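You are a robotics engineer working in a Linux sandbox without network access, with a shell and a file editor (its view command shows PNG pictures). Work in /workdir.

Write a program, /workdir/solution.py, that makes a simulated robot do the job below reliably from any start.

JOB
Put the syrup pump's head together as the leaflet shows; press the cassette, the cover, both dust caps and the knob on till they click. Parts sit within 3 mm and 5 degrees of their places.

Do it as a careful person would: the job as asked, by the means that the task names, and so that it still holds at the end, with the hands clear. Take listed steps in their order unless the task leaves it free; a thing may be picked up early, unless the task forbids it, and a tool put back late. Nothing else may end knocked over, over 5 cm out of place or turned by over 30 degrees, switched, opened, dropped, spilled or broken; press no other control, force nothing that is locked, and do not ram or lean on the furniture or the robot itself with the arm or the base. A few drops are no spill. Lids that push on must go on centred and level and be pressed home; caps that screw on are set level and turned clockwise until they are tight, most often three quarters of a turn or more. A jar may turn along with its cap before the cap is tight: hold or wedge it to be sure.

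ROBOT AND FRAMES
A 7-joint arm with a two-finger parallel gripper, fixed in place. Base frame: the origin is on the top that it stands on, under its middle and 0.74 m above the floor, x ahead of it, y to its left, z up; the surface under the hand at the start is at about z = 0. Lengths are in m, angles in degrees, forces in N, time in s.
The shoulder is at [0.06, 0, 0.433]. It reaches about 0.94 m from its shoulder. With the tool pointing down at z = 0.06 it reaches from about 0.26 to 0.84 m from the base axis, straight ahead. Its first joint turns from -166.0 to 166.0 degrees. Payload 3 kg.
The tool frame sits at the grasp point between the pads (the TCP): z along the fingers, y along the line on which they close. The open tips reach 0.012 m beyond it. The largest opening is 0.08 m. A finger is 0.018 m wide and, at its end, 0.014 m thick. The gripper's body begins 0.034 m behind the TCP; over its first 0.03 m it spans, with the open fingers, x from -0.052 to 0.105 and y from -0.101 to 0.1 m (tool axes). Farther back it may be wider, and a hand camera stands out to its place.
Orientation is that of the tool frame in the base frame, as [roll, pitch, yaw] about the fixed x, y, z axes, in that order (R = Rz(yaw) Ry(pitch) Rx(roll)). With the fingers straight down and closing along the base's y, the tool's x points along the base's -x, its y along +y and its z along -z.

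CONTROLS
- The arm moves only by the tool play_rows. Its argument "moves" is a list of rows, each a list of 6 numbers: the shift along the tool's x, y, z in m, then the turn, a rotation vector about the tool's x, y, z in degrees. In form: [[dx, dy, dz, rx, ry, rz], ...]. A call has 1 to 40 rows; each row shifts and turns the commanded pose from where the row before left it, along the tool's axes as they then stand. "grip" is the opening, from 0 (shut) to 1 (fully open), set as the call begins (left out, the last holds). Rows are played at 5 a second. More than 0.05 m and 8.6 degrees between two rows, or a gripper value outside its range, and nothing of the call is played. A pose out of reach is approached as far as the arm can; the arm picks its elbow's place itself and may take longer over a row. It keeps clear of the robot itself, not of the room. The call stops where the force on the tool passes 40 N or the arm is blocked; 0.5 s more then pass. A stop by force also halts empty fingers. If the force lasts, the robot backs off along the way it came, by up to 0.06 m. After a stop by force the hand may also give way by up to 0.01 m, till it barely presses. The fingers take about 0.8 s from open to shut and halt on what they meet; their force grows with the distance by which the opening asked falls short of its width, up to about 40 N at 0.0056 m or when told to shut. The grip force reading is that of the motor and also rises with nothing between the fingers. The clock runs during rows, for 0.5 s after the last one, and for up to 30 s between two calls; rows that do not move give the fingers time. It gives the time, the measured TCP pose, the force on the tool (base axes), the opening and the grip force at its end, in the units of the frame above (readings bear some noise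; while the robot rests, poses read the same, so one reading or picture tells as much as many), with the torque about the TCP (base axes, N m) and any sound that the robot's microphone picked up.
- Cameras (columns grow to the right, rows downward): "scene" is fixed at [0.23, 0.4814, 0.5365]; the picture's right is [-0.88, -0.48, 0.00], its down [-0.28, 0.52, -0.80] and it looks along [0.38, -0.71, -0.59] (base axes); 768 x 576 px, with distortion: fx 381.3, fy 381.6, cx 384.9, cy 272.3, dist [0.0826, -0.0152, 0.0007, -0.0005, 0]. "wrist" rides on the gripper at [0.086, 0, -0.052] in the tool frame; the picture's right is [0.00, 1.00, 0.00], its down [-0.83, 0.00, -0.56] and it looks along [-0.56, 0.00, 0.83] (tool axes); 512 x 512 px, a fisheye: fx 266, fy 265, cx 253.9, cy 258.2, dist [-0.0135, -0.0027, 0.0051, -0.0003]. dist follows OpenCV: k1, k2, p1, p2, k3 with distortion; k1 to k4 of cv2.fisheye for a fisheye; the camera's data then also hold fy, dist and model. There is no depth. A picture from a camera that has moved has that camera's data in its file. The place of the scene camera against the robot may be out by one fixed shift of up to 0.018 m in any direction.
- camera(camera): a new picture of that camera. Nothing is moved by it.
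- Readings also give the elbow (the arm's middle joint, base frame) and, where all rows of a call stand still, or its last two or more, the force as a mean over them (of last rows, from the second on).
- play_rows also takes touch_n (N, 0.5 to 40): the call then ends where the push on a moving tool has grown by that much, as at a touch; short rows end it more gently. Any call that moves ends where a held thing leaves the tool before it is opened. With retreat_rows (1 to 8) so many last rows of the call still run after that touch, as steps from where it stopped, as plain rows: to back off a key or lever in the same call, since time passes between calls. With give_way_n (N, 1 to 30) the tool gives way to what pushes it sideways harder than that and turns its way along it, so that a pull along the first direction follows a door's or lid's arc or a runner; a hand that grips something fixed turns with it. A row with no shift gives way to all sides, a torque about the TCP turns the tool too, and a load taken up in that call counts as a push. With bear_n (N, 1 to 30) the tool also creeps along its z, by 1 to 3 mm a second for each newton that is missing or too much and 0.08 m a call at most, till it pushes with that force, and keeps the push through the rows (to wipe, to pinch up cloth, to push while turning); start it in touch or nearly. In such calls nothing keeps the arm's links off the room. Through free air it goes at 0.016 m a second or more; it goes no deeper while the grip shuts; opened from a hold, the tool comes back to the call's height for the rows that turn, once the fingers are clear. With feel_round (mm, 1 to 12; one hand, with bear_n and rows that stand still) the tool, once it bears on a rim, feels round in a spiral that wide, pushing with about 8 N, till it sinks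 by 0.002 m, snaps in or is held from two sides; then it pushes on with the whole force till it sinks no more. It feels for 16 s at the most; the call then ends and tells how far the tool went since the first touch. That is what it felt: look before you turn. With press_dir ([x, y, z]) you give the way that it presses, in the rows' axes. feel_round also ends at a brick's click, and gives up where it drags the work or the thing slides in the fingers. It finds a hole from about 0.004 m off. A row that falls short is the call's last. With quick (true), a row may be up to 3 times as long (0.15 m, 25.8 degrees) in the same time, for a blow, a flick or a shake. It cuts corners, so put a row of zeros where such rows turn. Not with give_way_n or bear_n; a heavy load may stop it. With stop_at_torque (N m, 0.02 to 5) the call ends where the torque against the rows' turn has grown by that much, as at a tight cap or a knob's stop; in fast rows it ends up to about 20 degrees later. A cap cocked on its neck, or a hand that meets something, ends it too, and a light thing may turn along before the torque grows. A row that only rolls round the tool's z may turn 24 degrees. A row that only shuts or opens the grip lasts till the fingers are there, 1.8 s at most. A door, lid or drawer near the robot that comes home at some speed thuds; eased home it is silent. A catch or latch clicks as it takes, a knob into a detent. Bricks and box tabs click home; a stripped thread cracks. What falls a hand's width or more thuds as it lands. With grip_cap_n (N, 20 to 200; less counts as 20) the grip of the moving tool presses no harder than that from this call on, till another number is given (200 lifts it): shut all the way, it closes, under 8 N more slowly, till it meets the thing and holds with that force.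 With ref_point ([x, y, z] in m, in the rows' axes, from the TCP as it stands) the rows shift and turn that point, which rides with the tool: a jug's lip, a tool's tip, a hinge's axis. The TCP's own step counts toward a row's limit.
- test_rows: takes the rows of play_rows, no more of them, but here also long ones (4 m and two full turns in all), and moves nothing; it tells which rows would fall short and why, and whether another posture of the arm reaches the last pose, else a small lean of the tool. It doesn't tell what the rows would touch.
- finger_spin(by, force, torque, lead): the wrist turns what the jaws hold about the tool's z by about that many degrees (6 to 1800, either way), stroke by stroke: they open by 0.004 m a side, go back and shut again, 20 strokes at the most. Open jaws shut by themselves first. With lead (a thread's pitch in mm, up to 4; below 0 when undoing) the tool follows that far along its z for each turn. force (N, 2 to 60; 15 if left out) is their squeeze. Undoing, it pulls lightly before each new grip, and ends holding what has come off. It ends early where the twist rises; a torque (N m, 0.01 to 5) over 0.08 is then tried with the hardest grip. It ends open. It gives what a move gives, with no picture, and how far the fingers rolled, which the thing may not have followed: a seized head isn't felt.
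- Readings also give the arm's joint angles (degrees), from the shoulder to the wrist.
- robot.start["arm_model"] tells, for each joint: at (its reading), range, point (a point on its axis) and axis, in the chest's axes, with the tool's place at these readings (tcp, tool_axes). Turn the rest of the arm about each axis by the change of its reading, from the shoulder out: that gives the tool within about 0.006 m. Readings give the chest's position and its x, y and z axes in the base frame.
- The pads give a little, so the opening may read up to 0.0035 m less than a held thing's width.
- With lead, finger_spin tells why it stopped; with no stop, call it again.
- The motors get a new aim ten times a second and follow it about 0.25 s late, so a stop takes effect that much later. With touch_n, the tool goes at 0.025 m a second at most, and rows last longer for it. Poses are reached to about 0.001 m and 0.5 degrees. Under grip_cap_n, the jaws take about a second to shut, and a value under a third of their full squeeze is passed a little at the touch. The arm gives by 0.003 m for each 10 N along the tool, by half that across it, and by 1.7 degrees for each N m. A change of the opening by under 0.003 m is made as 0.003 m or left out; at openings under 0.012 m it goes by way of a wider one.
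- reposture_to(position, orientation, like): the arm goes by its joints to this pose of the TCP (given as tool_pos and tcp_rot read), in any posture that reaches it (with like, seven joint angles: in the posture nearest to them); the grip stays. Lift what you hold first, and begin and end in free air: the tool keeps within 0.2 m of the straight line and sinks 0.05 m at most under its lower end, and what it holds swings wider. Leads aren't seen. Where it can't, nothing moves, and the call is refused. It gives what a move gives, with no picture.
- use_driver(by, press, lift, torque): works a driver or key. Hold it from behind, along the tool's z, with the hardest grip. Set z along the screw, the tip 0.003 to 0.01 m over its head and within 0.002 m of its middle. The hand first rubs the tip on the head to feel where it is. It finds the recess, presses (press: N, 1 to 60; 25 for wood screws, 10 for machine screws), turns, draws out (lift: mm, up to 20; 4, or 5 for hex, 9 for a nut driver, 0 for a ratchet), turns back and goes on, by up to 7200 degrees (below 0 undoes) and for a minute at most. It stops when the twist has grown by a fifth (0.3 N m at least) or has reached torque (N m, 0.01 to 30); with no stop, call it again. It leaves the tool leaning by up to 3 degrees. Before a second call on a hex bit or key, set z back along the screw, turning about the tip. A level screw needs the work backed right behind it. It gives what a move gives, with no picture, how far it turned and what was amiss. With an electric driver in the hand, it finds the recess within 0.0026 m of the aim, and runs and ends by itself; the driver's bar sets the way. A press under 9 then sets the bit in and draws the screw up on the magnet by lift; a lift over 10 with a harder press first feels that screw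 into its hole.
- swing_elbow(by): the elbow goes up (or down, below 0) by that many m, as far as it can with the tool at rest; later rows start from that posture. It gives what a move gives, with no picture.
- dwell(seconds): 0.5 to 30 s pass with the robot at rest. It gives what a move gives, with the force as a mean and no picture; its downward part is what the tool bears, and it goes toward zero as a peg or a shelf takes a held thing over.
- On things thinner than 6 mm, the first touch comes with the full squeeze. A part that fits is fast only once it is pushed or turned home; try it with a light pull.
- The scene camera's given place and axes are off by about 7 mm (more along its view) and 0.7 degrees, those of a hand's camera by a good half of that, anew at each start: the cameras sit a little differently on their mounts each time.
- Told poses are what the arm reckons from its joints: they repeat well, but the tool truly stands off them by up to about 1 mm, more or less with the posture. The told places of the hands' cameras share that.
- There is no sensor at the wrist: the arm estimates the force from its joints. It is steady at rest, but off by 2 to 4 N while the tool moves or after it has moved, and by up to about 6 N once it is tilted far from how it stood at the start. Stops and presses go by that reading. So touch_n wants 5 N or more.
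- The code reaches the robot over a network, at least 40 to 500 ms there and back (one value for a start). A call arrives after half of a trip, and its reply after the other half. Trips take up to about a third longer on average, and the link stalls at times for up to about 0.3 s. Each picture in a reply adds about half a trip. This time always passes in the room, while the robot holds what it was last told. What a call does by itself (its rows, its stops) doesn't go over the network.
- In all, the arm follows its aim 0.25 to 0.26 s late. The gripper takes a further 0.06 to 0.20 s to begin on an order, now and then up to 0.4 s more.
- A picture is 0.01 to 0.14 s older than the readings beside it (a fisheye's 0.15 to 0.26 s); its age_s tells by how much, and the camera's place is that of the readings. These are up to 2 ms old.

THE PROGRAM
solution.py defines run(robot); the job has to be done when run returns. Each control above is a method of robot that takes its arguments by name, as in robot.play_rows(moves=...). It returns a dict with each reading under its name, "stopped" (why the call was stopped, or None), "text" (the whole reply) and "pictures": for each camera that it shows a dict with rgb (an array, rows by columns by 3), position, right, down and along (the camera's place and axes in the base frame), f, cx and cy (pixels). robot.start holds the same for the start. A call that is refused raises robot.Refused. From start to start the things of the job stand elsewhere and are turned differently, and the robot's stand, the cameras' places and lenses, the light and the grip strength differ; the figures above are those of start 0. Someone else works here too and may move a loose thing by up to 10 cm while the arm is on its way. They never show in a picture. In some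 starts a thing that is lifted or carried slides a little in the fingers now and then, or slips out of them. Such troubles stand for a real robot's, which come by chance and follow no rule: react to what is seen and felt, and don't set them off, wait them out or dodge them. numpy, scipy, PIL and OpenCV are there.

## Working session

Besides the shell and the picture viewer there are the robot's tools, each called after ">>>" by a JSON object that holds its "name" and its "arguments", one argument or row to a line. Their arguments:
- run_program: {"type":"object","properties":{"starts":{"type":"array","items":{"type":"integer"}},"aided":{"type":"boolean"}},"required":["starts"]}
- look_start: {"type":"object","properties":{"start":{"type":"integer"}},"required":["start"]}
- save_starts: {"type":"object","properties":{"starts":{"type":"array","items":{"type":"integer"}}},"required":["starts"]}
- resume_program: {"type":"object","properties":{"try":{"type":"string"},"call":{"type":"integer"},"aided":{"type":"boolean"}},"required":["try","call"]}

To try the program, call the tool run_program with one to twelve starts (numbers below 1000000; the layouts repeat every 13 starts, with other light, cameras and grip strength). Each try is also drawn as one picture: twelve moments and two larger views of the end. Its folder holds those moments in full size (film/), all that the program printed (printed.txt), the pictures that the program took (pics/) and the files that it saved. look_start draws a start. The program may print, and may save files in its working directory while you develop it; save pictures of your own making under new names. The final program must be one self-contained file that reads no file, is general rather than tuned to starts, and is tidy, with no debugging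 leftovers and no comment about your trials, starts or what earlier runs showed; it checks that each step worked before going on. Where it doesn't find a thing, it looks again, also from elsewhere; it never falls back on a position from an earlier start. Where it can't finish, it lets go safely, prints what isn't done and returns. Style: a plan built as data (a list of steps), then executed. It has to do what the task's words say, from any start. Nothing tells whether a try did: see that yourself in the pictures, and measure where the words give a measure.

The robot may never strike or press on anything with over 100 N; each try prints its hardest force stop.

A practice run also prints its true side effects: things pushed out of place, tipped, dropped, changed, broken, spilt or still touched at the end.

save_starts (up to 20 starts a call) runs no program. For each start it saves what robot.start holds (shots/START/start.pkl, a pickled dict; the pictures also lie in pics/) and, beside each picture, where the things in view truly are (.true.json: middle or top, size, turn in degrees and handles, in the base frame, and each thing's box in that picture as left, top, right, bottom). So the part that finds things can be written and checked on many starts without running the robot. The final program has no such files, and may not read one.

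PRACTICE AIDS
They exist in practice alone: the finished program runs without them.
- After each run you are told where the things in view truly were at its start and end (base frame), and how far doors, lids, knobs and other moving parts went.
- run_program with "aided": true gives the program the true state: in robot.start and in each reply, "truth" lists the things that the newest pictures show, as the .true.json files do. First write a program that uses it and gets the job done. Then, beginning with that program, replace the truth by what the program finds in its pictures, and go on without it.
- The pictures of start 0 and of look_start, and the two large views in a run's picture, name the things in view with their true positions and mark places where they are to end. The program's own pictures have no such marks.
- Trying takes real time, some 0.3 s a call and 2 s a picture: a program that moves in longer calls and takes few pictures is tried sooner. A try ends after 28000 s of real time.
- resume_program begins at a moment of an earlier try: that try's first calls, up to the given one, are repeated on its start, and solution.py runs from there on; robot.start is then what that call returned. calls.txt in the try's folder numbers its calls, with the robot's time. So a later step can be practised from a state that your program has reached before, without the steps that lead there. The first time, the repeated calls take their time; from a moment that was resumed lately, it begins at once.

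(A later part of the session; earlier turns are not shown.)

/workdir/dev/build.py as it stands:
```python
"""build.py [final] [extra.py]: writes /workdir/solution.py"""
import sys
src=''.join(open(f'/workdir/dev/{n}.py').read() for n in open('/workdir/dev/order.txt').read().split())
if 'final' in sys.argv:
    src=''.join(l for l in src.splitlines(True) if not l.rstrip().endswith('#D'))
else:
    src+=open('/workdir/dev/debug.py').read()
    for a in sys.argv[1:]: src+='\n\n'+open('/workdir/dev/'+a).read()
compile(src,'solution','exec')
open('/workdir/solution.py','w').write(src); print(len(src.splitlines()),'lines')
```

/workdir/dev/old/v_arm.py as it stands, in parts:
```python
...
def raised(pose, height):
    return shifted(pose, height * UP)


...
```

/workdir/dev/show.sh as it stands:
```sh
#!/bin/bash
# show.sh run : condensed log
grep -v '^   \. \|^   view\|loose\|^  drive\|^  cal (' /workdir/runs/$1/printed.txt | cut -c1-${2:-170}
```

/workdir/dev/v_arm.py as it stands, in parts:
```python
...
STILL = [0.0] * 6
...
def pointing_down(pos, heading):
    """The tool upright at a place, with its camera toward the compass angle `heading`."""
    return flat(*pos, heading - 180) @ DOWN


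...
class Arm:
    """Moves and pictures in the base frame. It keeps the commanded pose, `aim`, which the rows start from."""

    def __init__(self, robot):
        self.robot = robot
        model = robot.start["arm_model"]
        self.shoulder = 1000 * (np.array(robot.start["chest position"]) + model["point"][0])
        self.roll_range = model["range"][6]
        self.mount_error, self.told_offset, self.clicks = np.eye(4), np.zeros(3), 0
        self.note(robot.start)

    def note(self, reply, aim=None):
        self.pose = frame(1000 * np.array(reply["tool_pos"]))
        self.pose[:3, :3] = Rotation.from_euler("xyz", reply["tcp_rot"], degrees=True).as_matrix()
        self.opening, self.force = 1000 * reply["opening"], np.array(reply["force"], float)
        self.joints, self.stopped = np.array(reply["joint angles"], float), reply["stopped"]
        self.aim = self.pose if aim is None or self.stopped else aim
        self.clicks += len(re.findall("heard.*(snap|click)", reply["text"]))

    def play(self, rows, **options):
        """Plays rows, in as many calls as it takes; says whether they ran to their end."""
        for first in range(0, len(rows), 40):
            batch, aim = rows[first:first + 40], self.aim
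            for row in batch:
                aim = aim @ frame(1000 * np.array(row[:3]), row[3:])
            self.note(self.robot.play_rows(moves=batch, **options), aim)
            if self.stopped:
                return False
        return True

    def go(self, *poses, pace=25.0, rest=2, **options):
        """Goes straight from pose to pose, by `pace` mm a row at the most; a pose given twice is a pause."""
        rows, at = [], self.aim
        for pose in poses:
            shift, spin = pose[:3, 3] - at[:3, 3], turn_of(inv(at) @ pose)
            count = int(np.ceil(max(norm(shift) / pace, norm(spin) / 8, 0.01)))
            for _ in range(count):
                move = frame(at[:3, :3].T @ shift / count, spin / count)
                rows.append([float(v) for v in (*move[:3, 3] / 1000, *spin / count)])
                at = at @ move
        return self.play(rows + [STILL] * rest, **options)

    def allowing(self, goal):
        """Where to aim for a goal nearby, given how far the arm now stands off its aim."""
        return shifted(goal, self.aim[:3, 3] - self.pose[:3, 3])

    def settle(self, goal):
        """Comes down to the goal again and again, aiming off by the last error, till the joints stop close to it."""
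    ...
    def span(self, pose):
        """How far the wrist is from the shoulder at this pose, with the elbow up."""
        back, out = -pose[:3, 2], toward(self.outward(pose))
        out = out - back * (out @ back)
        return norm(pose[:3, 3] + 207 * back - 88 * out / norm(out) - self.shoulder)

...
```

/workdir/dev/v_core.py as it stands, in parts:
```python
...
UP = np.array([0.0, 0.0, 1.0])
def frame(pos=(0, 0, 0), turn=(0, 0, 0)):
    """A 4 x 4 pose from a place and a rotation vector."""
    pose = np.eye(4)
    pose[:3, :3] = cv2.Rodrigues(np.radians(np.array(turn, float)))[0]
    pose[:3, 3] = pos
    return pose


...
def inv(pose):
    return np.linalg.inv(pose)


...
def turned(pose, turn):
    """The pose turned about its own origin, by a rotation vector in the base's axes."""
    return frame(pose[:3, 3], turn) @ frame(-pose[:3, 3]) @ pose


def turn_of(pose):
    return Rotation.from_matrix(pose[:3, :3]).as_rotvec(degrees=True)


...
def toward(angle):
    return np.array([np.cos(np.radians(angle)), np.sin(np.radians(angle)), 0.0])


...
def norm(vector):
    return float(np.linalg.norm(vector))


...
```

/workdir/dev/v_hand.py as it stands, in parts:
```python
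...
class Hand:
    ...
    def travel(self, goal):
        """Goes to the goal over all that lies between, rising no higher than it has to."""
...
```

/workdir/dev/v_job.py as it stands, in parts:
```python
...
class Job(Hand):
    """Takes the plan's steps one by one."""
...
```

>>> {"name": "run_program", "arguments": {
  "starts": [12,6,0,2],
  "aided": true
}}

```text
start 12: the program ran to its end; ended at 459 s after 240 calls; force stops 0; side effects: none; picture: runs/010_start12/film.png
truly, at the start (base frame, m): pump drive middle [0.453, -0.124, 0.063], turned 180.0 degrees; pump rotor middle [0.628, -0.125, 0.027], turned 180.0 degrees; pump roller middle [0.724, -0.015, 0.019], turned 90.0 degrees; pump roller middle [0.669, -0.015, 0.019], turned 90.0 degrees; pump roller middle [0.614, -0.015, 0.019], turned 90.0 degrees; pump roller middle [0.559, -0.014, 0.019], turned 90.0 degrees; star plate middle [0.723, -0.125, 0.021], turned 180.0 degrees; tube cassette middle [0.248, -0.125, 0.035], turned 180.0 degrees; clear pump cover middle [0.189, 0.013, 0.023], turned 90.0 degrees; red dust cap middle [0.279, 0.012, 0.019], turned 90.0 degrees; yellow dust cap middle [0.334, 0.012, 0.019], turned 90.0 degrees; speed knob middle [0.414, 0.011, 0.019], turned 90.0 degrees; green parts board middle [0.453, -0.064, 0.01], turned 180.0 degrees
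truly, at the end (base frame, m): pump drive middle [0.453, -0.124, 0.063], turned 180.0 degrees; pump rotor middle [0.475, -0.136, 0.091], turned 179.0 degrees; star plate middle [0.475, -0.136, 0.099], turned 179.0 degrees; tube cassette middle [0.475, -0.128, 0.097], turned 180.0 degrees; clear pump cover middle [0.189, 0.013, 0.023], turned 90.0 degrees; red dust cap middle [0.279, 0.012, 0.019], turned 90.0 degrees; yellow dust cap middle [0.334, 0.012, 0.019], turned 90.0 degrees; speed knob middle [0.414, 0.011, 0.019], turned 90.0 degrees; green parts board middle [0.453, -0.064, 0.01], turned 180.0 degrees; dosing pump leaflet middle [0.239, -0.352, 0.133], turned 175.0 degrees
1.3] F[ 0.  -1.   0.5] o38.6 J[34, 23, -10, 171, 59, 10, -57] out of reach, approached as far as the arm can: row 3 (row 3: the arm would meet the robot's body; short by 0.003 m and 7.0 degrees)
cover onto the cassette: the arm can't get there
   . t428.9 p[234.9   4.8  85.7] e[-23.9  -7.3  19. ] r[ 3.2  6.5 21.3] F[ 0.  -1.   0.2] o45.5 J[34, 23, -10, 171, 59, 10, -57]
   . t431.3 p[221.2 -13.1 136.5] e[-13.7 -17.9  20.8] r[ 3.2  6.3 21.2] F[ 1.2 -1.   1.8] o45.5 J[86, 20, -65, 174, 26, 35, -55]
== cover onto the cassette
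   . t434.2 p[234.9   4.6  85.8] e[-23.9  -7.5  19.1] r[ 3.2  6.7 21.4] F[ 1.  -0.3 -1.3] o45.5 J[55, 26, -26, 169, 72, 18, -66]
cover onto the cassette: the arm can't get there
   . t436.0 p[234.8   4.6  85.9] e[-24.   -7.5  19.2] r[ 3.   6.2 21.5] F[-0.1 -0.5 -1. ] o52.5 J[55, 26, -25, 169, 74, 18, -67]
   . t438.3 p[221.2 -12.5 136.8] e[-13.6 -17.1  20.9] r[ 3.1  6.4 21.2] F[ 0.4 -1.2  0. ] o52.5 J[88, 21, -66, 174, 29, 36, -56]
== cover onto the cassette
   . t441.2 p[234.7   4.6  85.9] e[-24.1  -7.5  19.2] r[ 3.3  6.4 21.6] F[0.  0.2 1.7] o52.5 J[58, 27, -28, 169, 75, 19, -68]
cover onto the cassette: the arm can't get there
   . t443.0 p[234.7   4.4  85.9] e[-24.1  -7.7  19.2] r[ 3.3  6.4 21.6] F[-0.3  0.4  1.6] o59.7 J[58, 27, -28, 169, 75, 19, -68]
   . t445.4 p[220.7 -13.3 136.8] e[-14.  -17.7  20.9] r[ 3.2  6.4 21.5] F[ 0.2 -1.7  0. ] o59.7 J[86, 19, -66, 174, 26, 35, -55]
== cover onto the cassette
   . t448.3 p[234.5   4.2  85.7] e[-24.3  -7.9  19. ] r[ 3.4  6.3 21.5] F[-0.2  0.9 -1.5] o59.7 J[56, 27, -27, 169, 75, 19, -68]
cover onto the cassette: the arm can't get there
   . t450.0 p[234.5   4.2  85.7] e[-24.3  -7.9  19. ] r[ 3.4  6.3 21.5] F[-0.4  0.9 -1.3] o66.7 J[56, 27, -27, 169, 75, 19, -68]
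   . t452.4 p[221.1 -13.3 136.3] e[-13.4 -17.5  20.6] r[ 3.3  6.5 21.3] F[ 0.4 -2.1 -0.6] o66.7 J[85, 20, -65, 174, 27, 35, -55]
== cover onto the cassette
   . t455.3 p[235.    4.5  86. ] e[-23.8  -7.6  19.3] r[ 3.3  6.4 21.4] F[ 1.3 -0.9 -1.5] o66.7 J[55, 26, -26, 169, 73, 18, -67]
cover onto the cassette: the arm can't get there
   . t457.1 p[235.    4.6  86. ] e[-23.8  -7.5  19.3] r[ 3.3  6.4 21.4] F[ 1.4 -0.9 -1.6] o73.6 J[55, 26, -26, 169, 73, 18, -67]
   . t459.4 p[220.7 -13.2 136.7] e[-14.3 -17.8  20.7] r[ 3.1  6.7 21.3] F[ 0.4 -0.3  0.4] o73.6 J[85, 19, -65, 174, 25, 35, -54]
Stopped: gave up after 6 tries. Not done: cover onto the cassette; red cap onto the red port; yellow cap onto the yellow port; knob onto the spindle

start 6: the program ran to its end; ended at 561 s after 258 calls; force stops 3, the hardest at 43 N; side effects: none; picture: runs/010_start6/film.png
truly, at the start (base frame, m): pump drive middle [0.301, -0.414, 0.063], turned 135.0 degrees; pump rotor middle [0.424, -0.537, 0.027], turned 135.0 degrees; pump roller middle [0.569, -0.527, 0.019], turned 45.0 degrees; pump roller middle [0.53, -0.488, 0.019], turned 45.0 degrees; pump roller middle [0.491, -0.449, 0.019], turned 45.0 degrees; pump roller middle [0.453, -0.41, 0.019], turned 45.0 degrees; star plate middle [0.491, -0.605, 0.021], turned 135.0 degrees; tube cassette middle [0.154, -0.27, 0.035], turned 135.0 degrees; clear pump cover middle [0.209, -0.131, 0.023], turned 45.0 degrees; red dust cap middle [0.272, -0.194, 0.019], turned 45.0 degrees; yellow dust cap middle [0.311, -0.233, 0.019], turned 45.0 degrees; speed knob middle [0.368, -0.29, 0.019], turned 45.0 degrees; green parts board middle [0.343, -0.371, 0.01], turned 135.0 degrees
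truly, at the end (base frame, m): pump drive middle [0.304, -0.425, 0.063], turned 127.0 degrees; pump rotor middle [0.308, -0.45, 0.091], turned 127.0 degrees; pump roller middle [0.327, -0.454, 0.088], turned 83.0 degrees; pump roller middle [0.288, -0.448, 0.088], turned 30.0 degrees; pump roller middle [0.305, -0.471, 0.088], turned -9.0 degrees; pump roller middle [0.31, -0.431, 0.088], turned 88.0 degrees; star plate middle [0.307, -0.451, 0.099], turned 127.0 degrees; tube cassette middle [0.314, -0.445, 0.098], turned 127.0 degrees; clear pump cover middle [0.209, -0.131, 0.023], turned 45.0 degrees; red dust cap middle [0.272, -0.195, 0.019], turned 45.0 degrees; yellow dust cap middle [0.311, -0.234, 0.019], turned 45.0 degrees; speed knob middle [0.368, -0.29, 0.019], turned 45.0 degrees; green parts board middle [0.343, -0.371, 0.01], turned 135.0 degrees; dosing pump leaflet middle [-0.078, -0.364, 0.133], turned 136.0 degrees
llow cap', 311, -232, 10, 1.59), ('red cap', 272, -194, 9, 1.72)]
   . t528.3 p[ 145.2 -269.9  159.7] e[-0.9 -0.8 -0.3] r[-0.2  0.   0.4] F[ 1.1 -1.1 -1. ] o7.2 J[-36, 2, -33, 174, 9, 8, 56]
   view 83
  loose [('roller', 492, -619, 9, 1.14), ('knob', 355, -283, 10, 0.98), ('cover', 209, -130, 10, 1.65), ('red cap', 272, -194, 10, 1.68), ('yellow cap', 311, -232, 10, 1.54)]
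   . t534.0 p[ 268.2 -165.1   65.7] e[-1.1 -0.1 -0.2] r[ 0.1 -0.2  0.1] F[ 0.5 -1.  -0.1] o7.2 J[-48, 32, 12, 169, 17, -21, -24]
   view 84
   . t536.5 p[ 268.3 -165.2   65.7] e[-1.  -0.2 -0.2] r[ 0.1 -0.3  0.1] F[ 0.5 -1.1 -0.1] o31.5 J[-48, 32, 12, 169, 17, -21, -24]
   . t543.5 p[ 207.  -131.3   60.4] e[-1.3 -0.9 -0.3] r[ 0.  -0.3  0.2] F[-0.1  0.2 -1.4] o31.5 J[-26, 35, -27, 168, -57, -16, -146]
   view 85
  part (208.28 -130.38 10.68 yaw 135.12 tilt 0.00) -> (208.47 -130.47 9.70 yaw 135.12 tilt 0.00) [ 0.21 -0.01] [0.82, 0.81, 0.85]
   . t544.8 p[ 207.  -131.3   60.4] e[-2.8 -1.8 24.4] r[7.3 7.9 0.3] F[-0.1  0.3 -1.4] o31.5 J[-26, 35, -27, 168, -57, -16, -146] out of reach, approached as far as the arm can: row 1 (row 1: the arm would meet the robot's body; short by 0.001 m and 5.0 degrees)
   . t547.0 p[ 207.  -131.3   60.4] e[-2.8 -1.8 24.4] r[7.3 7.9 0.3] F[ 0.   0.2 -1.5] o0.0 J[-26, 35, -27, 168, -57, -16, -146]
cover onto the cassette: the fingers missed the cover
   . t548.9 p[ 207.  -131.3   60.4] e[-2.8 -1.8 24.4] r[7.3 7.9 0.3] F[-0.1  0.2 -1.4] o6.1 J[-26, 35, -27, 168, -57, -16, -146]
   . t551.5 p[ 211.7 -139.5  113.3] e[ 4.7 -8.2 22.9] r[7.2 7.9 0.1] F[ 0.6 -0.5 -1.5] o6.1 J[-83, 17, 32, 166, -25, 32, -176]
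== cover onto the cassette
   . t557.5 p[ 348.7 -381.1  124.5] e[-74.5 160.  -35.5] r[ 23.4  -3.7 109.6] F[0.6 1.1 1.8] o1.5 J[-52, 30, 0, 125, -5, 44, -31] stopped in row 27: the force on the tool passed its limit at 40 N (the readings are from after the stop); the commanded pose is now the measured one
cover onto the cassette: stopped in row 27: the force on the tool passed its limit at 40 N (the readings are from after the stop); the commanded pose is now the measured one
   . t559.4 p[ 349.7 -378.5  124.9] e[1.  2.6 0.4] r[ 0.1  0.2 -0.1] F[0.7 8.9 6. ] o7.6 J[-52, 30, 0, 125, -5, 45, -31]
   . t561.4 p[ 349.4 -378.7  153.8] e[-0.3 -0.2 -1.1] r[-0.2 -0.3  0.1] F[-1.1  0.7 -0.5] o8.7 J[-52, 26, 0, 126, -4, 47, -32]
Stopped: gave up after 6 tries. Not done: cover onto the cassette; red cap onto the red port; yellow cap onto the yellow port; knob onto the spindle

start 0: the program ran to its end; ended at 423 s after 168 calls; force stops 0; side effects: none; picture: runs/010_start0/film.png
truly, at the start (base frame, m): pump drive middle [0.457, -0.07, 0.063], turned 179.0 degrees; pump rotor middle [0.632, -0.074, 0.027], turned 179.0 degrees; pump roller middle [0.729, 0.034, 0.019], turned 89.0 degrees; pump roller middle [0.675, 0.035, 0.019], turned 89.0 degrees; pump roller middle [0.62, 0.036, 0.019], turned 89.0 degrees; pump roller middle [0.565, 0.037, 0.019], turned 89.0 degrees; star plate middle [0.727, -0.076, 0.021], turned 179.0 degrees; tube cassette middle [0.252, -0.068, 0.035], turned 179.0 degrees; clear pump cover middle [0.195, 0.071, 0.023], turned 89.0 degrees; red dust cap middle [0.285, 0.069, 0.019], turned 89.0 degrees; yellow dust cap middle [0.34, 0.067, 0.019], turned 89.0 degrees; speed knob middle [0.42, 0.066, 0.019], turned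 89.0 degrees; dosing pump leaflet middle [0.228, -0.306, 0.133], turned -178.0 degrees; lime syrup canister middle [0.205, -0.545, 0.043], turned 0.0 degrees; three line pump unit middle [0.43, -0.545, 0.03], turned 0.0 degrees; cola syrup canister middle [0.13, -0.545, 0.043], turned 0.0 degrees
truly, at the end (base frame, m): pump drive middle [0.457, -0.07, 0.063], turned 179.0 degrees; pump rotor middle [0.478, -0.082, 0.091], turned 180.0 degrees; pump roller middle [0.492, -0.096, 0.088], turned 88.0 degrees; pump roller middle [0.675, 0.035, 0.019], turned 89.0 degrees; pump roller middle [0.62, 0.036, 0.019], turned 89.0 degrees; pump roller middle [0.464, -0.096, 0.088], turned -135.0 degrees; star plate middle [0.727, -0.076, 0.021], turned 179.0 degrees; tube cassette middle [0.252, -0.068, 0.035], turned 179.0 degrees; clear pump cover middle [0.195, 0.071, 0.023], turned 89.0 degrees; red dust cap middle [0.285, 0.069, 0.019], turned 89.0 degrees; yellow dust cap middle [0.34, 0.067, 0.019], turned 89.0 degrees; speed knob middle [0.42, 0.066, 0.019], turned 89.0 degrees; green parts board middle [0.458, -0.01, 0.01], turned 179.0 degrees
1, 12, 103, -20, 29, 17]
   view 53
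third roller onto its pin: the hand has no room round the roller
   . t366.4 p[689.8  34.8  65.4] e[0.  0.6 2. ] r[-0.1  0.1 -0.4] F[-0.6  1.  -0.2] o34.9 J[-10, 51, 12, 103, -20, 29, 18]
   . t368.3 p[689.4  35.5  98. ] e[-0.4  0.7  2.6] r[-0.  0. -0.] F[-0.6  1.   0.2] o34.9 J[-10, 46, 13, 105, -19, 31, 17]
== third roller onto its pin
   . t373.7 p[689.5  34.7  65.8] e[-0.2  0.6  2.3] r[-0.1  0.1 -0.4] F[-0.8 -0.3  0.7] o34.9 J[-9, 50, 12, 103, -20, 29, 18]
   view 54
third roller onto its pin: the hand has no room round the roller
   . t379.8 p[689.5  34.7  65.7] e[-0.2  0.6  2.2] r[-0.1  0.1 -0.4] F[-0.7 -0.2  0.6] o42.0 J[-9, 50, 12, 103, -20, 29, 18]
   . t381.9 p[689.3  35.4  97.6] e[-0.2  0.7  1.9] r[-0.  0. -0.] F[-0.2  0.6  1.2] o42.0 J[-10, 46, 13, 105, -19, 31, 17]
== third roller onto its pin
   . t387.3 p[689.7  34.4  65.5] e[0.1 0.4 2.3] r[-0.1  0.1 -0.4] F[-1.9  0.   0.2] o42.0 J[-9, 50, 12, 103, -19, 29, 17]
   view 55
third roller onto its pin: the hand has no room round the roller
   . t393.2 p[689.7  34.4  65.5] e[0.1 0.4 2.3] r[-0.1  0.1 -0.4] F[-2.   0.   0.2] o49.0 J[-9, 50, 12, 103, -19, 29, 17]
   . t395.3 p[689.9  34.8  97.8] e[0.2 0.4 2.3] r[-0.  0. -0.] F[-0.6  0.9 -0.7] o49.0 J[-10, 46, 13, 105, -18, 31, 17]
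== third roller onto its pin
   . t400.7 p[689.5  34.3  66.1] e[-0.1  0.2  2.7] r[-0.1  0.1 -0.4] F[-0.1 -0.7  0.8] o49.0 J[-10, 50, 13, 103, -20, 29, 18]
   view 56
third roller onto its pin: the hand has no room round the roller
   . t406.8 p[689.5  34.4  66.1] e[-0.1  0.3  2.7] r[-0.1  0.1 -0.4] F[-0.1 -0.6  0.9] o55.9 J[-10, 50, 13, 103, -20, 29, 18]
   . t408.8 p[689.8  35.   98.3] e[0.3 0.6 2.2] r[ 0.  0. -0.] F[ 0.1  1.  -1.6] o55.9 J[-11, 46, 14, 105, -20, 31, 18]
== third roller onto its pin
   . t414.2 p[689.9  34.7  65.5] e[0.2 0.6 2.1] r[-0.1  0.1 -0.4] F[-0.5  0.9 -0.2] o55.9 J[-10, 51, 12, 103, -20, 29, 18]
   view 57
third roller onto its pin: the hand has no room round the roller
   . t420.4 p[689.9  34.6  65.5] e[0.2 0.5 2.1] r[-0.1  0.1 -0.4] F[-0.5  1.  -0.1] o63.0 J[-10, 51, 12, 103, -20, 29, 18]
   . t422.5 p[689.8  35.5  97.5] e[-0.1  0.9  2. ] r[ 0. -0. -0.] F[-1.   0.  -0.1] o63.0 J[-10, 46, 14, 105, -19, 31, 17]
Stopped: gave up after 6 tries. Not done: third roller onto its pin; fourth roller onto its pin; star plate over the pins; cassette onto the posts; cover onto the cassette; red cap onto the red port; yellow cap onto the yellow port; knob onto the spindle

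start 2: the program ran to its end; ended at 476 s after 239 calls; force stops 2, the hardest at 62 N; side effects: pump leaflet is still touched; picture: runs/010_start2/film.png
truly, at the start (base frame, m): pump drive middle [0.477, -0.115, 0.063], turned -179.0 degrees; pump rotor middle [0.651, -0.113, 0.027], turned -179.0 degrees; pump roller middle [0.745, -0.001, 0.019], turned 91.0 degrees; pump roller middle [0.69, -0.002, 0.019], turned 91.0 degrees; pump roller middle [0.635, -0.003, 0.019], turned 91.0 degrees; pump roller middle [0.58, -0.004, 0.019], turned 91.0 degrees; star plate middle [0.746, -0.111, 0.021], turned -179.0 degrees; tube cassette middle [0.272, -0.12, 0.035], turned -179.0 degrees; clear pump cover middle [0.21, 0.016, 0.023], turned 91.0 degrees; red dust cap middle [0.3, 0.018, 0.019], turned 91.0 degrees; yellow dust cap middle [0.355, 0.018, 0.019], turned 91.0 degrees; speed knob middle [0.435, 0.019, 0.019], turned 91.0 degrees
truly, at the end (base frame, m): pump drive middle [0.477, -0.115, 0.063], turned -179.0 degrees; pump rotor middle [0.499, -0.127, 0.091], turned -178.0 degrees; star plate middle [0.499, -0.127, 0.099], turned -178.0 degrees; tube cassette middle [0.499, -0.119, 0.097], turned -179.0 degrees; clear pump cover middle [0.21, 0.016, 0.023], turned 91.0 degrees; red dust cap middle [0.3, 0.018, 0.019], turned 91.0 degrees; yellow dust cap middle [0.355, 0.018, 0.019], turned 91.0 degrees; speed knob middle [0.435, 0.019, 0.019], turned 91.0 degrees; dosing pump leaflet middle [0.225, -0.339, 0.133], turned 160.0 degrees; three line pump unit middle [0.43, -0.595, 0.03], turned 0.0 degrees; green parts board middle [0.476, -0.055, 0.01], turned -179.0 degrees; tonic syrup canister middle [0.28, -0.595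, 0.043], turned 0.0 degrees; lime syrup canister middle [0.205, -0.595, 0.043], turned 0.0 degrees; cola syrup canister middle [0.13, -0.595, 0.043], turned 0.0 degrees; mixing block middle [0.618, -0.595, 0.03], turned 0.0 degrees; blue parts board middle [0.455, -0.185, -0.286], turned -180.0 degrees
3.4 -142.6   96.7] e[-201.7 -123.7  -40.1] r[13.1  6.8 57.7] F[ 1.  -2.1 -0.1] o27.1 J[7, 46, -43, 148, -144, -22, 82] out of reach, approached as far as the arm can: row 24 (row 24: the arm would meet the robot's body; short by 0.007 m and 1.0 degrees)
   . t457.5 p[ 173.3 -142.5   96.7] e[ -81.5 -165.6  -30.8] r[ 8.   2.3 34. ] F[ 1.  -2.1 -0.1] o27.1 J[7, 46, -43, 148, -144, -22, 82] out of reach, approached as far as the arm can: row 1 (row 1: the arm would meet the robot's body; short by 0.008 m and 2.0 degrees)
== cover onto the cassette
   . t460.0 p[ 295.  -110.8  100.3] e[-380.8   13.   -59.7] r[16.5 15.4 94.2] F[ 1.  -0.1 -1.4] o27.1 J[13, 45, -38, 135, -144, -33, 118] out of reach, approached as far as the arm can: row 9 (row 9: joint 6, 7 at its end (1 is at the shoulder); short by 0.023 m and 4.0 degrees)
cover onto the cassette: the arm can't get there
   . t461.9 p[ 294.9 -110.8  100.3] e[-380.9   13.   -59.7] r[16.5 15.4 94.3] F[ 1.1 -0.1 -1.3] o34.0 J[13, 45, -38, 135, -144, -33, 118]
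   . t468.1 p[ 304.7 -289.    90.9] e[ -53.7 -176.   -44.3] r[ 9.5  9.9 64.3] F[3.2 4.8 2.1] o33.7 J[-3, 54, -38, 115, -163, -32, 77] stopped in row 26: the force on the tool passed its limit at 60 N (the readings are from after the stop); the commanded pose is now the measured one
== cover onto the cassette
   . t469.5 p[ 301.7 -287.5  119.3] e[-374.1 -163.7  -40.7] r[ 22.1  23.9 142.9] F[ 0.2 -2.  -0.6] o30.7 J[-1, 50, -41, 118, -164, -32, 76] out of reach, approached as far as the arm can: row 2 (row 2: joint 5, 6 at its end (1 is at the shoulder); short by 0.03 m and 1.0 degrees)
cover onto the cassette: the arm can't get there
   . t471.4 p[ 301.8 -287.5  119.2] e[-374.  -163.7  -40.8] r[ 22.1  23.9 142.9] F[ 0.3 -1.9 -0.6] o37.6 J[-1, 50, -41, 118, -164, -33, 76]
   . t474.3 p[ 371.5 -304.2   91.6] e[-16.6 -54.5 -60.1] r[ 8.9  9.8 60.7] F[-0.3 -0.8 -0.4] o37.6 J[0, 58, -39, 106, -165, -33, 55] out of reach, approached as far as the arm can: row 11 (row 11: joint 5, 6 at its end (1 is at the shoulder); short by 0.01 m and 3.0 degrees)
   . t476.0 p[ 372.8 -319.8   92.7] e[ 71.  -32.3 -56.5] r[ 6.7  6.3 37.8] F[1.5 5.1 0.5] o37.6 J[0, 58, -40, 105, -162, -32, 41] stopped in row 6: the force on the tool passed its limit at 62 N (the readings are from after the stop); the commanded pose is now the measured one
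Stopped: gave up after 6 tries. Not done: cover onto the cassette; red cap onto the red port; yellow cap onto the yellow port; knob onto the spindle
```

```bash
cd /workdir/dev; python3 - <<'E'
s=open('v_arm.py').read()
a=s.index("    def note(self"); b=s.index("    def allowing")
s=s[:a]+'''    def note(self, reply, aim=None):
        self.pose = frame(1000 * np.array(reply["tool_pos"]))
        self.pose[:3, :3] = Rotation.from_euler("xyz", reply["tcp_rot"], degrees=True).as_matrix()
        self.opening, self.force = 1000 * reply["opening"], np.array(reply["force"], float)
        self.joints = np.array(reply["joint angles"], float)
        self.stopped = reply["stopped"] or ("the arm can't get there" if "out of reach" in reply["text"] else None)
        self.aim = self.pose if aim is None or self.stopped else aim
        self.clicks += len(re.findall("heard.*(snap|click)", reply["text"]))

    def play(self, rows, **options):
        """Plays rows, in as many calls as it takes; says whether they ran to their end."""
        for first in range(0, len(rows), 40):
            batch, aim = rows[first:first + 40], self.aim
            for row in batch:
                aim = aim @ frame(1000 * np.array(row[:3]), row[3:])
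            self.note(self.robot.play_rows(moves=batch, **options), aim)
            if self.stopped:
                return False
        return True

    def rows_through(self, poses, pace, spin_pace):
        rows, at = [], self.aim
        for pose in poses:
            shift, spin = pose[:3, 3] - at[:3, 3], turn_of(inv(at) @ pose)
            count = int(np.ceil(max(norm(shift) / pace, norm(spin) / spin_pace, 0.01)))
            for _ in range(count):
                move = frame(at[:3, :3].T @ shift / count, spin / count)
                rows.append([float(v) for v in (*move[:3, 3] / 1000, *spin / count)])
                at = at @ move
        return rows

    def go(self, *poses, pace=25.0, rest=2, **options):
        """Goes straight from pose to pose, by `pace` mm a row at the most; a pose given twice is a pause."""
        return self.play(self.rows_through(poses, pace, 8) + [STILL] * rest, **options)

'''+s[b:]
open('v_arm.py','w').write(s)
E
cat > x_reach.py <<'E'
def run(robot):
    job=Job(robot); arm=job.arm
    arm.go(raised(arm.aim,30)); 
    P=lambda r,o,z,h,l: turned(pointing_down(arm.shoulder*(1,1,0)+r*toward(o)+z*UP,o+h),l*toward(o+90))
    def test(poses):
        return robot.test_rows(moves=arm.rows_through(poses,400,60))
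    shown=0
    for o in (0,-42):
      for h in (0,45,90,-90,180):
        G=P(400,o,200,h,0)
        job.travel(G); arm.note(robot.swing_elbow(by=0.2)); arm.go(G)
        print('outward',o,'heading',h,'J',arm.joints)
        for z in (30,60,100):
            line=[]
            for r in (100,120,140,160,180,200,230):
                for l in range(0,41,5):
                    t=test([P(320,o,z,h,l),P(r,o,z,h,l)])
                    if shown<3 and r==140: print({k:v for k,v in t.items() if k!='pictures'}); shown+=1
                    if not t['would fall short']: line.append(f'{r}:{l:2d}(span {arm.span(P(r,o,z,h,l)):.0f})'); break
                else: line.append(f'{r}: --         ')
            print('  z',z,*line)
E
python3 build.py x_reach.py; cd ..; dev/show.sh 010_start0 | awk '/== third/{n++} n<3' | tail -12; grep loose runs/010_start0/printed.txt | tail -1; dev/show.sh 010_start6 | awk '/== star/{f=1} f' | head -50
```

```text
1330 lines
  held [ 0.06  0.   15.36] -> [ 0.06  0.11 15.22] [-0. -0.  0.] 0.66
  base (479.21 -83.01 74.58 yaw 178.17 tilt 0.00) -> (479.51 -82.76 74.50 yaw 177.11 tilt 0.00) 0.77
  base (479.48 -82.80 74.62 yaw 176.92 tilt 0.00) [0.74, 0.72]
  held [ 0.06  0.11 15.22] -> [ 0.06  0.02 15.22] [-0. -0.  0.] 0.69
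  gap -0.63
  gap -0.63
  gap 0.37
  seated (0.00 -0.71 -0.26 yaw -0.00 tilt 0.00) [0.71, 0.97]
== third roller onto its pin
third roller onto its pin: the hand has no room round the roller
== third roller onto its pin
third roller onto its pin: the hand has no room round the roller
  loose [('star plate', 728, -77, 18, 1.62), ('roller', 730, 34, 9, 1.66), ('cassette', 253, -76, 9, 1.68), ('cover', 196, 70, 10, 1.68), ('rotor', 630, -72, 10, 1.18), ('knob', 421, 66, 10, 1.87), ('knob', 477, -63, 71, 1.4), ('knob', 393, -85, 72, 1.24), ('knob', 661, 39, 10, 1.01), ('roller', 565, 37, 10, 1.67), ('roller', 620, 36, 10, 1.63), ('red cap', 286, 69, 10, 1.71), ('yellow cap', 341, 68, 10, 1.62)]
== star plate over the pins
  part (492.58 -603.82 19.02 yaw 135.11 tilt 0.00) -> (492.57 -603.91 19.35 yaw 135.13 tilt 0.00) [-0.04 -0.07] [0.99, 0.92, 0.93]
  held [ 0.01  0.   11.65] -> [ 0.15  0.18 11.48] [-0.17 -0.3  -0.42] 0.86
  base (308.49 -436.98 73.66 yaw 138.68 tilt 0.00) -> (308.00 -437.78 73.59 yaw 134.75 tilt 0.00) 0.79
  base (308.03 -437.76 73.48 yaw 134.76 tilt 0.00) [0.78, 0.6]
  held [ 0.15  0.18 11.48] -> [ 0.38  0.02 11.36] [0.35 0.41 0.32] 0.92
  gap 1.55
  gap 1.55
  gap 1.55
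  seated (-0.18 0.11 0.68 yaw 0.07 tilt 0.00) [0.8, 0.87]
== cassette onto the posts
  part (148.61 -275.21 9.61 yaw 135.09 tilt 0.00) -> (148.54 -275.24 9.89 yaw 135.12 tilt 0.00) [-0.2   0.06] [0.98, 0.86, 0.94]
  held [-0.39 50.5  35.12] -> [-0.4  50.87 34.86] [-0.12  0.12 -0.  ] 0.82
  base (308.41 -436.97 72.31 yaw 135.06 tilt 0.00) -> (308.25 -436.97 72.21 yaw 135.14 tilt 0.00) 0.96
  base (308.24 -436.97 72.34 yaw 135.12 tilt 0.00) [0.96, 0.96]
  held [-0.4  50.87 34.86] -> [-0.06 51.   34.72] [ 0.08 -0.16 -0.17] 0.82
  gap 1.11
  gap 1.11
  gap 1.01
  seated (-0.28 -0.05 0.75 yaw 0.04 tilt 0.00) [0.85, 0.97]
  pressed True -0.043311232844374103
  seated (0.09 -0.15 -0.69 yaw -0.02 tilt 0.00) [0.9, 0.91]
== cover onto the cassette
  part (208.05 -130.86 8.56 yaw 135.12 tilt 0.00) -> (208.29 -130.23 9.40 yaw 135.12 tilt 0.00) [ 0.21 -0.17] [0.79, 0.84, 0.81]
cover onto the cassette: the fingers missed the cover
== cover onto the cassette
cover onto the cassette: stopped in row 21: the force on the tool passed its limit at 40 N (the readings are from after the stop); the commanded pose is now the measured 
== cover onto the cassette
  part (208.35 -130.15 10.68 yaw 135.12 tilt 0.00) -> (208.51 -130.31 9.57 yaw 135.12 tilt 0.00) [ 0.1  -0.13] [0.88, 0.8, 0.84]
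cover onto the cassette: the fingers missed the cover
== cover onto the cassette
cover onto the cassette: stopped in row 27: the force on the tool passed its limit at 43 N (the readings are from after the stop); the commanded pose is now the measured 
== cover onto the cassette
  part (208.28 -130.38 10.68 yaw 135.12 tilt 0.00) -> (208.47 -130.47 9.70 yaw 135.12 tilt 0.00) [ 0.21 -0.01] [0.82, 0.81, 0.85]
cover onto the cassette: the fingers missed the cover
== cover onto the cassette
cover onto the cassette: stopped in row 27: the force on the tool passed its limit at 40 N (the readings are from after the stop); the commanded pose is now the measured 
Stopped: gave up after 6 tries. Not done: cover onto the cassette; red cap onto the red port; yellow cap onto the yellow port; knob onto the spindle
```

>>> {"name": "run_program", "arguments": {
  "starts": [12],
  "aided": true
}}

```text
start 12: the program crashed; ended at 10 s after 13 calls; force stops 0; side effects: none; picture: runs/011_start12/film.png
truly, at the start (base frame, m): pump drive middle [0.453, -0.124, 0.063], turned 180.0 degrees; pump rotor middle [0.628, -0.125, 0.027], turned 180.0 degrees; pump roller middle [0.724, -0.015, 0.019], turned 90.0 degrees; pump roller middle [0.669, -0.015, 0.019], turned 90.0 degrees; pump roller middle [0.614, -0.015, 0.019], turned 90.0 degrees; pump roller middle [0.559, -0.014, 0.019], turned 90.0 degrees; star plate middle [0.723, -0.125, 0.021], turned 180.0 degrees; tube cassette middle [0.248, -0.125, 0.035], turned 180.0 degrees; clear pump cover middle [0.189, 0.013, 0.023], turned 90.0 degrees; red dust cap middle [0.279, 0.012, 0.019], turned 90.0 degrees; yellow dust cap middle [0.334, 0.012, 0.019], turned 90.0 degrees; speed knob middle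 [0.414, 0.011, 0.019], turned 90.0 degrees; green parts board middle [0.453, -0.064, 0.01], turned 180.0 degrees
truly, at the end (base frame, m): pump drive middle [0.453, -0.124, 0.063], turned 180.0 degrees; pump rotor middle [0.628, -0.125, 0.027], turned 180.0 degrees; pump roller middle [0.724, -0.015, 0.019], turned 90.0 degrees; pump roller middle [0.669, -0.015, 0.019], turned 90.0 degrees; pump roller middle [0.614, -0.015, 0.019], turned 90.0 degrees; pump roller middle [0.559, -0.014, 0.019], turned 90.0 degrees; star plate middle [0.723, -0.125, 0.021], turned 180.0 degrees; tube cassette middle [0.248, -0.125, 0.035], turned 180.0 degrees; clear pump cover middle [0.189, 0.013, 0.023], turned 90.0 degrees; red dust cap middle [0.279, 0.012, 0.019], turned 90.0 degrees; yellow dust cap middle [0.334, 0.012, 0.019], turned 90.0 degrees; speed knob middle [0.414, 0.011, 0.019], turned 90.0 degrees; green parts board middle [0.453, -0.064, 0.01], turned 180.0 degrees; dosing pump leaflet middle [0.239, -0.352, 0.133], turned 175.0 degrees
   . t0.0 p[537.9   4.2 379.8] e[0. 0. 0.] r[0. 0. 0.] F[0. 0. 0.] o79.9 J[0, -8, 0, 136, 0, 52, 0]
   . t1.4 p[537.4   3.9 409.4] e[-0.5 -0.3 -0.4] r[0. 0. 0.] F[ 0.2 -1.9  0.5] o79.9 J[0, -10, 0, 134, 0, 57, 0]
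   . t7.9 p[459.9  -0.2 201.4] e[-0.1 -0.3  1.4] r[ 0.1 -0.  -0.1] F[-0.6 -0.2  1.2] o79.9 J[11, 4, -10, 156, 3, 20, -182]
   . t8.8 p[459.9  -0.2 201.5] e[0. 0. 0.] r[0. 0. 0.] F[-0.5 -0.2  1.1] o79.9 J[11, 4, -10, 156, 3, 20, -182] out of reach, approached as far as the arm can: row 1
   . t9.9 p[460.1  -0.1 199.5] e[ 0.1 -0.2 -0.5] r[ 0.1 -0.  -0.1] F[-0.3 -0.8  0.5] o79.9 J[11, 5, -10, 156, 3, 19, -182]
outward 0 heading 0 J [  11.     4.6  -10.4  156.1    2.8   19.4 -182. ]
Traceback (most recent call last):
  File "solution.py", line 1328, in run
    if not t['would fall short']: line.append(f'{r}:{l:2d}(span {arm.span(P(r,o,z,h,l)):.0f})'); break
           ~^^^^^^^^^^^^^^^^^^^^
KeyError: 'would fall short'
```

```bash
cd /workdir/dev; sed -i "s/if not t\['would fall short'\]/if not t.get('would fall short')/; s/if shown<3 and r==140/if shown<5 and r in (140,230) and l%20==0/" x_reach.py; python3 build.py x_reach.py; cd ..;  grep -v '^   \. \|^  drive\|^  cal (' runs/010_start0/printed.txt | cut -c1-420 | awk '/== second/{exit} {print}' | tail -42
```

```text
1330 lines
   view 24
   view 25
  seated (-0.12 -0.08 0.17 yaw -0.26 tilt 0.00) [0.82, 0.87]
== first roller onto its pin
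   view 26
   view 27
  part (565.19 37.39 10.36 yaw 178.59 tilt 0.00) -> (565.00 37.35 10.11 yaw 178.59 tilt 0.00) [-0.22 -0.24] [0.97, 0.7, 0.75]
first roller onto its pin: the fingers met something beside the roller
== first roller onto its pin
   view 28
   view 29
  part (565.09 37.60 10.59 yaw 178.59 tilt 0.00) -> (565.01 37.56 10.25 yaw 178.59 tilt 0.00) [-0.08 -0.22] [0.97, 0.72, 0.8]
first roller onto its pin: the fingers met something beside the roller
== first roller onto its pin
   view 30
   view 31
  part (564.95 37.44 10.13 yaw 178.59 tilt 0.00) -> (564.87 37.41 9.82 yaw 178.59 tilt 0.00) [-0.06 -0.07] [0.97, 0.81, 0.83]
first roller onto its pin: the fingers met something beside the roller
== first roller onto its pin
   view 32
   view 33
  part (565.11 37.32 10.57 yaw 178.59 tilt 0.00) -> (565.04 37.27 9.98 yaw 178.59 tilt 0.00) [-0.04 -0.1 ] [0.93, 0.77, 0.84]
first roller onto its pin: the fingers met something beside the roller
== first roller onto its pin
   view 34
   view 35
  part (565.15 37.60 9.45 yaw 178.59 tilt 0.00) -> (565.01 37.60 9.94 yaw 178.59 tilt 0.00) [-0.09 -0.06] [0.89, 0.81, 0.84]
   view 36 [pump roller in tool [-0.2 55.  15.2] tilt 0]
  held [-0.14 -0.   16.96] -> [-0.14  0.15 16.72] [ 0. -0.  0.] 0.72
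   view 37 [pump roller in tool [-0.5  0.4  7.3] tilt 0]
  base (479.28 -83.22 73.93 yaw 178.59 tilt 0.00) -> (479.19 -83.01 74.43 yaw 178.24 tilt 0.00) 0.85
   view 38 [pump roller in tool [-0.8  0.1  7.7] tilt 0]
  base (479.21 -83.01 74.58 yaw 178.17 tilt 0.00) [0.82, 0.74]
  held [-0.14  0.15 16.72] -> [-0.14  0.17 16.61] [-0.  0.  0.] 0.63
   view 39 [pump roller in tool [-0.9  0.3  7.4] tilt 0]
  gap -0.88
  gap -0.88
  gap -0.68
   view 40 [pump roller in tool [-1.   1.1  7.5] tilt 0]
   view 41
   view 42
  seated (-0.50 0.17 -0.58 yaw 0.00 tilt 0.00) [0.95, 0.84]
```

>>> {"name": "run_program", "arguments": {
  "starts": [12],
  "aided": true
}}

```text
start 12: the program ran to its end; ended at 141 s after 1166 calls; force stops 0; side effects: none; picture: runs/012_start12/film.png
truly, at the start (base frame, m): pump drive middle [0.453, -0.124, 0.063], turned 180.0 degrees; pump rotor middle [0.628, -0.125, 0.027], turned 180.0 degrees; pump roller middle [0.724, -0.015, 0.019], turned 90.0 degrees; pump roller middle [0.669, -0.015, 0.019], turned 90.0 degrees; pump roller middle [0.614, -0.015, 0.019], turned 90.0 degrees; pump roller middle [0.559, -0.014, 0.019], turned 90.0 degrees; star plate middle [0.723, -0.125, 0.021], turned 180.0 degrees; tube cassette middle [0.248, -0.125, 0.035], turned 180.0 degrees; clear pump cover middle [0.189, 0.013, 0.023], turned 90.0 degrees; red dust cap middle [0.279, 0.012, 0.019], turned 90.0 degrees; yellow dust cap middle [0.334, 0.012, 0.019], turned 90.0 degrees; speed knob middle [0.414, 0.011, 0.019], turned 90.0 degrees; green parts board middle [0.453, -0.064, 0.01], turned 180.0 degrees
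truly, at the end (base frame, m): pump drive middle [0.453, -0.124, 0.063], turned 180.0 degrees; pump rotor middle [0.628, -0.125, 0.027], turned 180.0 degrees; pump roller middle [0.724, -0.015, 0.019], turned 90.0 degrees; pump roller middle [0.669, -0.015, 0.019], turned 90.0 degrees; pump roller middle [0.614, -0.015, 0.019], turned 90.0 degrees; pump roller middle [0.559, -0.014, 0.019], turned 90.0 degrees; star plate middle [0.723, -0.125, 0.021], turned 180.0 degrees; tube cassette middle [0.248, -0.125, 0.035], turned 180.0 degrees; clear pump cover middle [0.189, 0.013, 0.023], turned 90.0 degrees; red dust cap middle [0.279, 0.012, 0.019], turned 90.0 degrees; yellow dust cap middle [0.334, 0.012, 0.019], turned 90.0 degrees; speed knob middle [0.414, 0.011, 0.019], turned 90.0 degrees; dosing pump leaflet middle [0.239, -0.352, 0.133], turned 175.0 degrees; green parts board middle [0.453, -0.064, 0.01], turned 180.0 degrees; three line pump unit middle [0.43, -0.595, 0.03], turned 0.0 degrees
20, 21, 76]
   . t104.2 p[ 357.5 -267.   200.4] e[0. 0. 0.] r[0. 0. 0.] F[-0.4  1.6  1.2] o79.9 J[19, 9, -56, 156, 20, 21, 76] out of reach, approached as far as the arm can: row 1
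   . t105.3 p[ 357.2 -267.9  199.3] e[-0.1 -0.3 -0.7] r[ 0.1  0.1 -0.1] F[-1.2  1.1 -0.5] o79.9 J[18, 9, -56, 155, 21, 21, 75]
outward -42 heading 90 J [ 18.    9.  -55.6 155.3  21.2  21.   75. ]
  z 30 100: --          120: --          140: --          160: --          180:35(span 291) 200:25(span 274) 230: 5(span 248)
  z 60 100: --          120: --          140: --          160: --          180:20(span 224) 200:10(span 214) 230: 0(span 219)
  z 100 100: --          120: --          140: --          160:30(span 217) 180:15(span 185) 200: 0(span 169) 230: 0(span 190)
   . t119.4 p[ 356.7 -267.4  199.8] e[-0.6  0.2 -0.2] r[-0.1  0.1  0.1] F[ 0.3  0.8 -0.1] o79.9 J[-10, 5, -30, 156, 8, 20, -96]
   . t120.2 p[ 356.7 -267.4  199.8] e[0. 0. 0.] r[0. 0. 0.] F[0.4 0.7 0. ] o79.9 J[-10, 5, -30, 156, 8, 20, -96] out of reach, approached as far as the arm can: row 1
   . t121.4 p[ 357.7 -267.5  199.7] e[ 0.4  0.1 -0.3] r[-0.1  0.1  0.1] F[ 0.8 -0.8 -0.7] o79.9 J[-10, 5, -30, 156, 8, 20, -96]
outward -42 heading -90 J [-10.1   5.3 -30.1 156.    7.7  19.6 -95.5]
  z 30 100: --          120: --          140: --          160: --          180:35(span 291) 200:25(span 274) 230: 0(span 242)
  z 60 100: --          120: --          140: --          160: --          180:20(span 224) 200:10(span 214) 230: 0(span 219)
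  z 100 100: --          120: --          140: --          160:30(span 217) 180:15(span 185) 200: 0(span 169) 230: 0(span 190)
   . t132.6 p[ 358.1 -267.6  199.7] e[ 0.8 -0.  -0.3] r[-0.1  0.1 -0. ] F[ 0.8 -1.9 -1.3] o79.9 J[-1, 6, -39, 156, 11, 20, -7]
   . t133.5 p[ 358.1 -267.6  199.7] e[0. 0. 0.] r[0. 0. 0.] F[ 0.8 -2.  -1.5] o79.9 J[-1, 6, -39, 156, 11, 20, -7] out of reach, approached as far as the arm can: row 1
   . t134.6 p[ 356.9 -267.5  199.9] e[-0.4  0.1 -0.1] r[-0.1  0.1 -0. ] F[-0.1 -0.4 -1.9] o79.9 J[-1, 6, -39, 156, 10, 20, -7]
outward -42 heading 180 J [ -1.    5.8 -38.7 156.1  10.4  19.7  -7.4]
  z 30 100: --          120: --          140:40(span 279) 160:25(span 245) 180:20(span 245) 200:20(span 259) 230: 5(span 248)
  z 60 100: --          120: --          140: --          160:30(span 240) 180:15(span 211) 200: 0(span 200) 230: 0(span 219)
  z 100 100: --          120: --          140: --          160: --          180:15(span 185) 200: 5(span 177) 230: 0(span 190)
```

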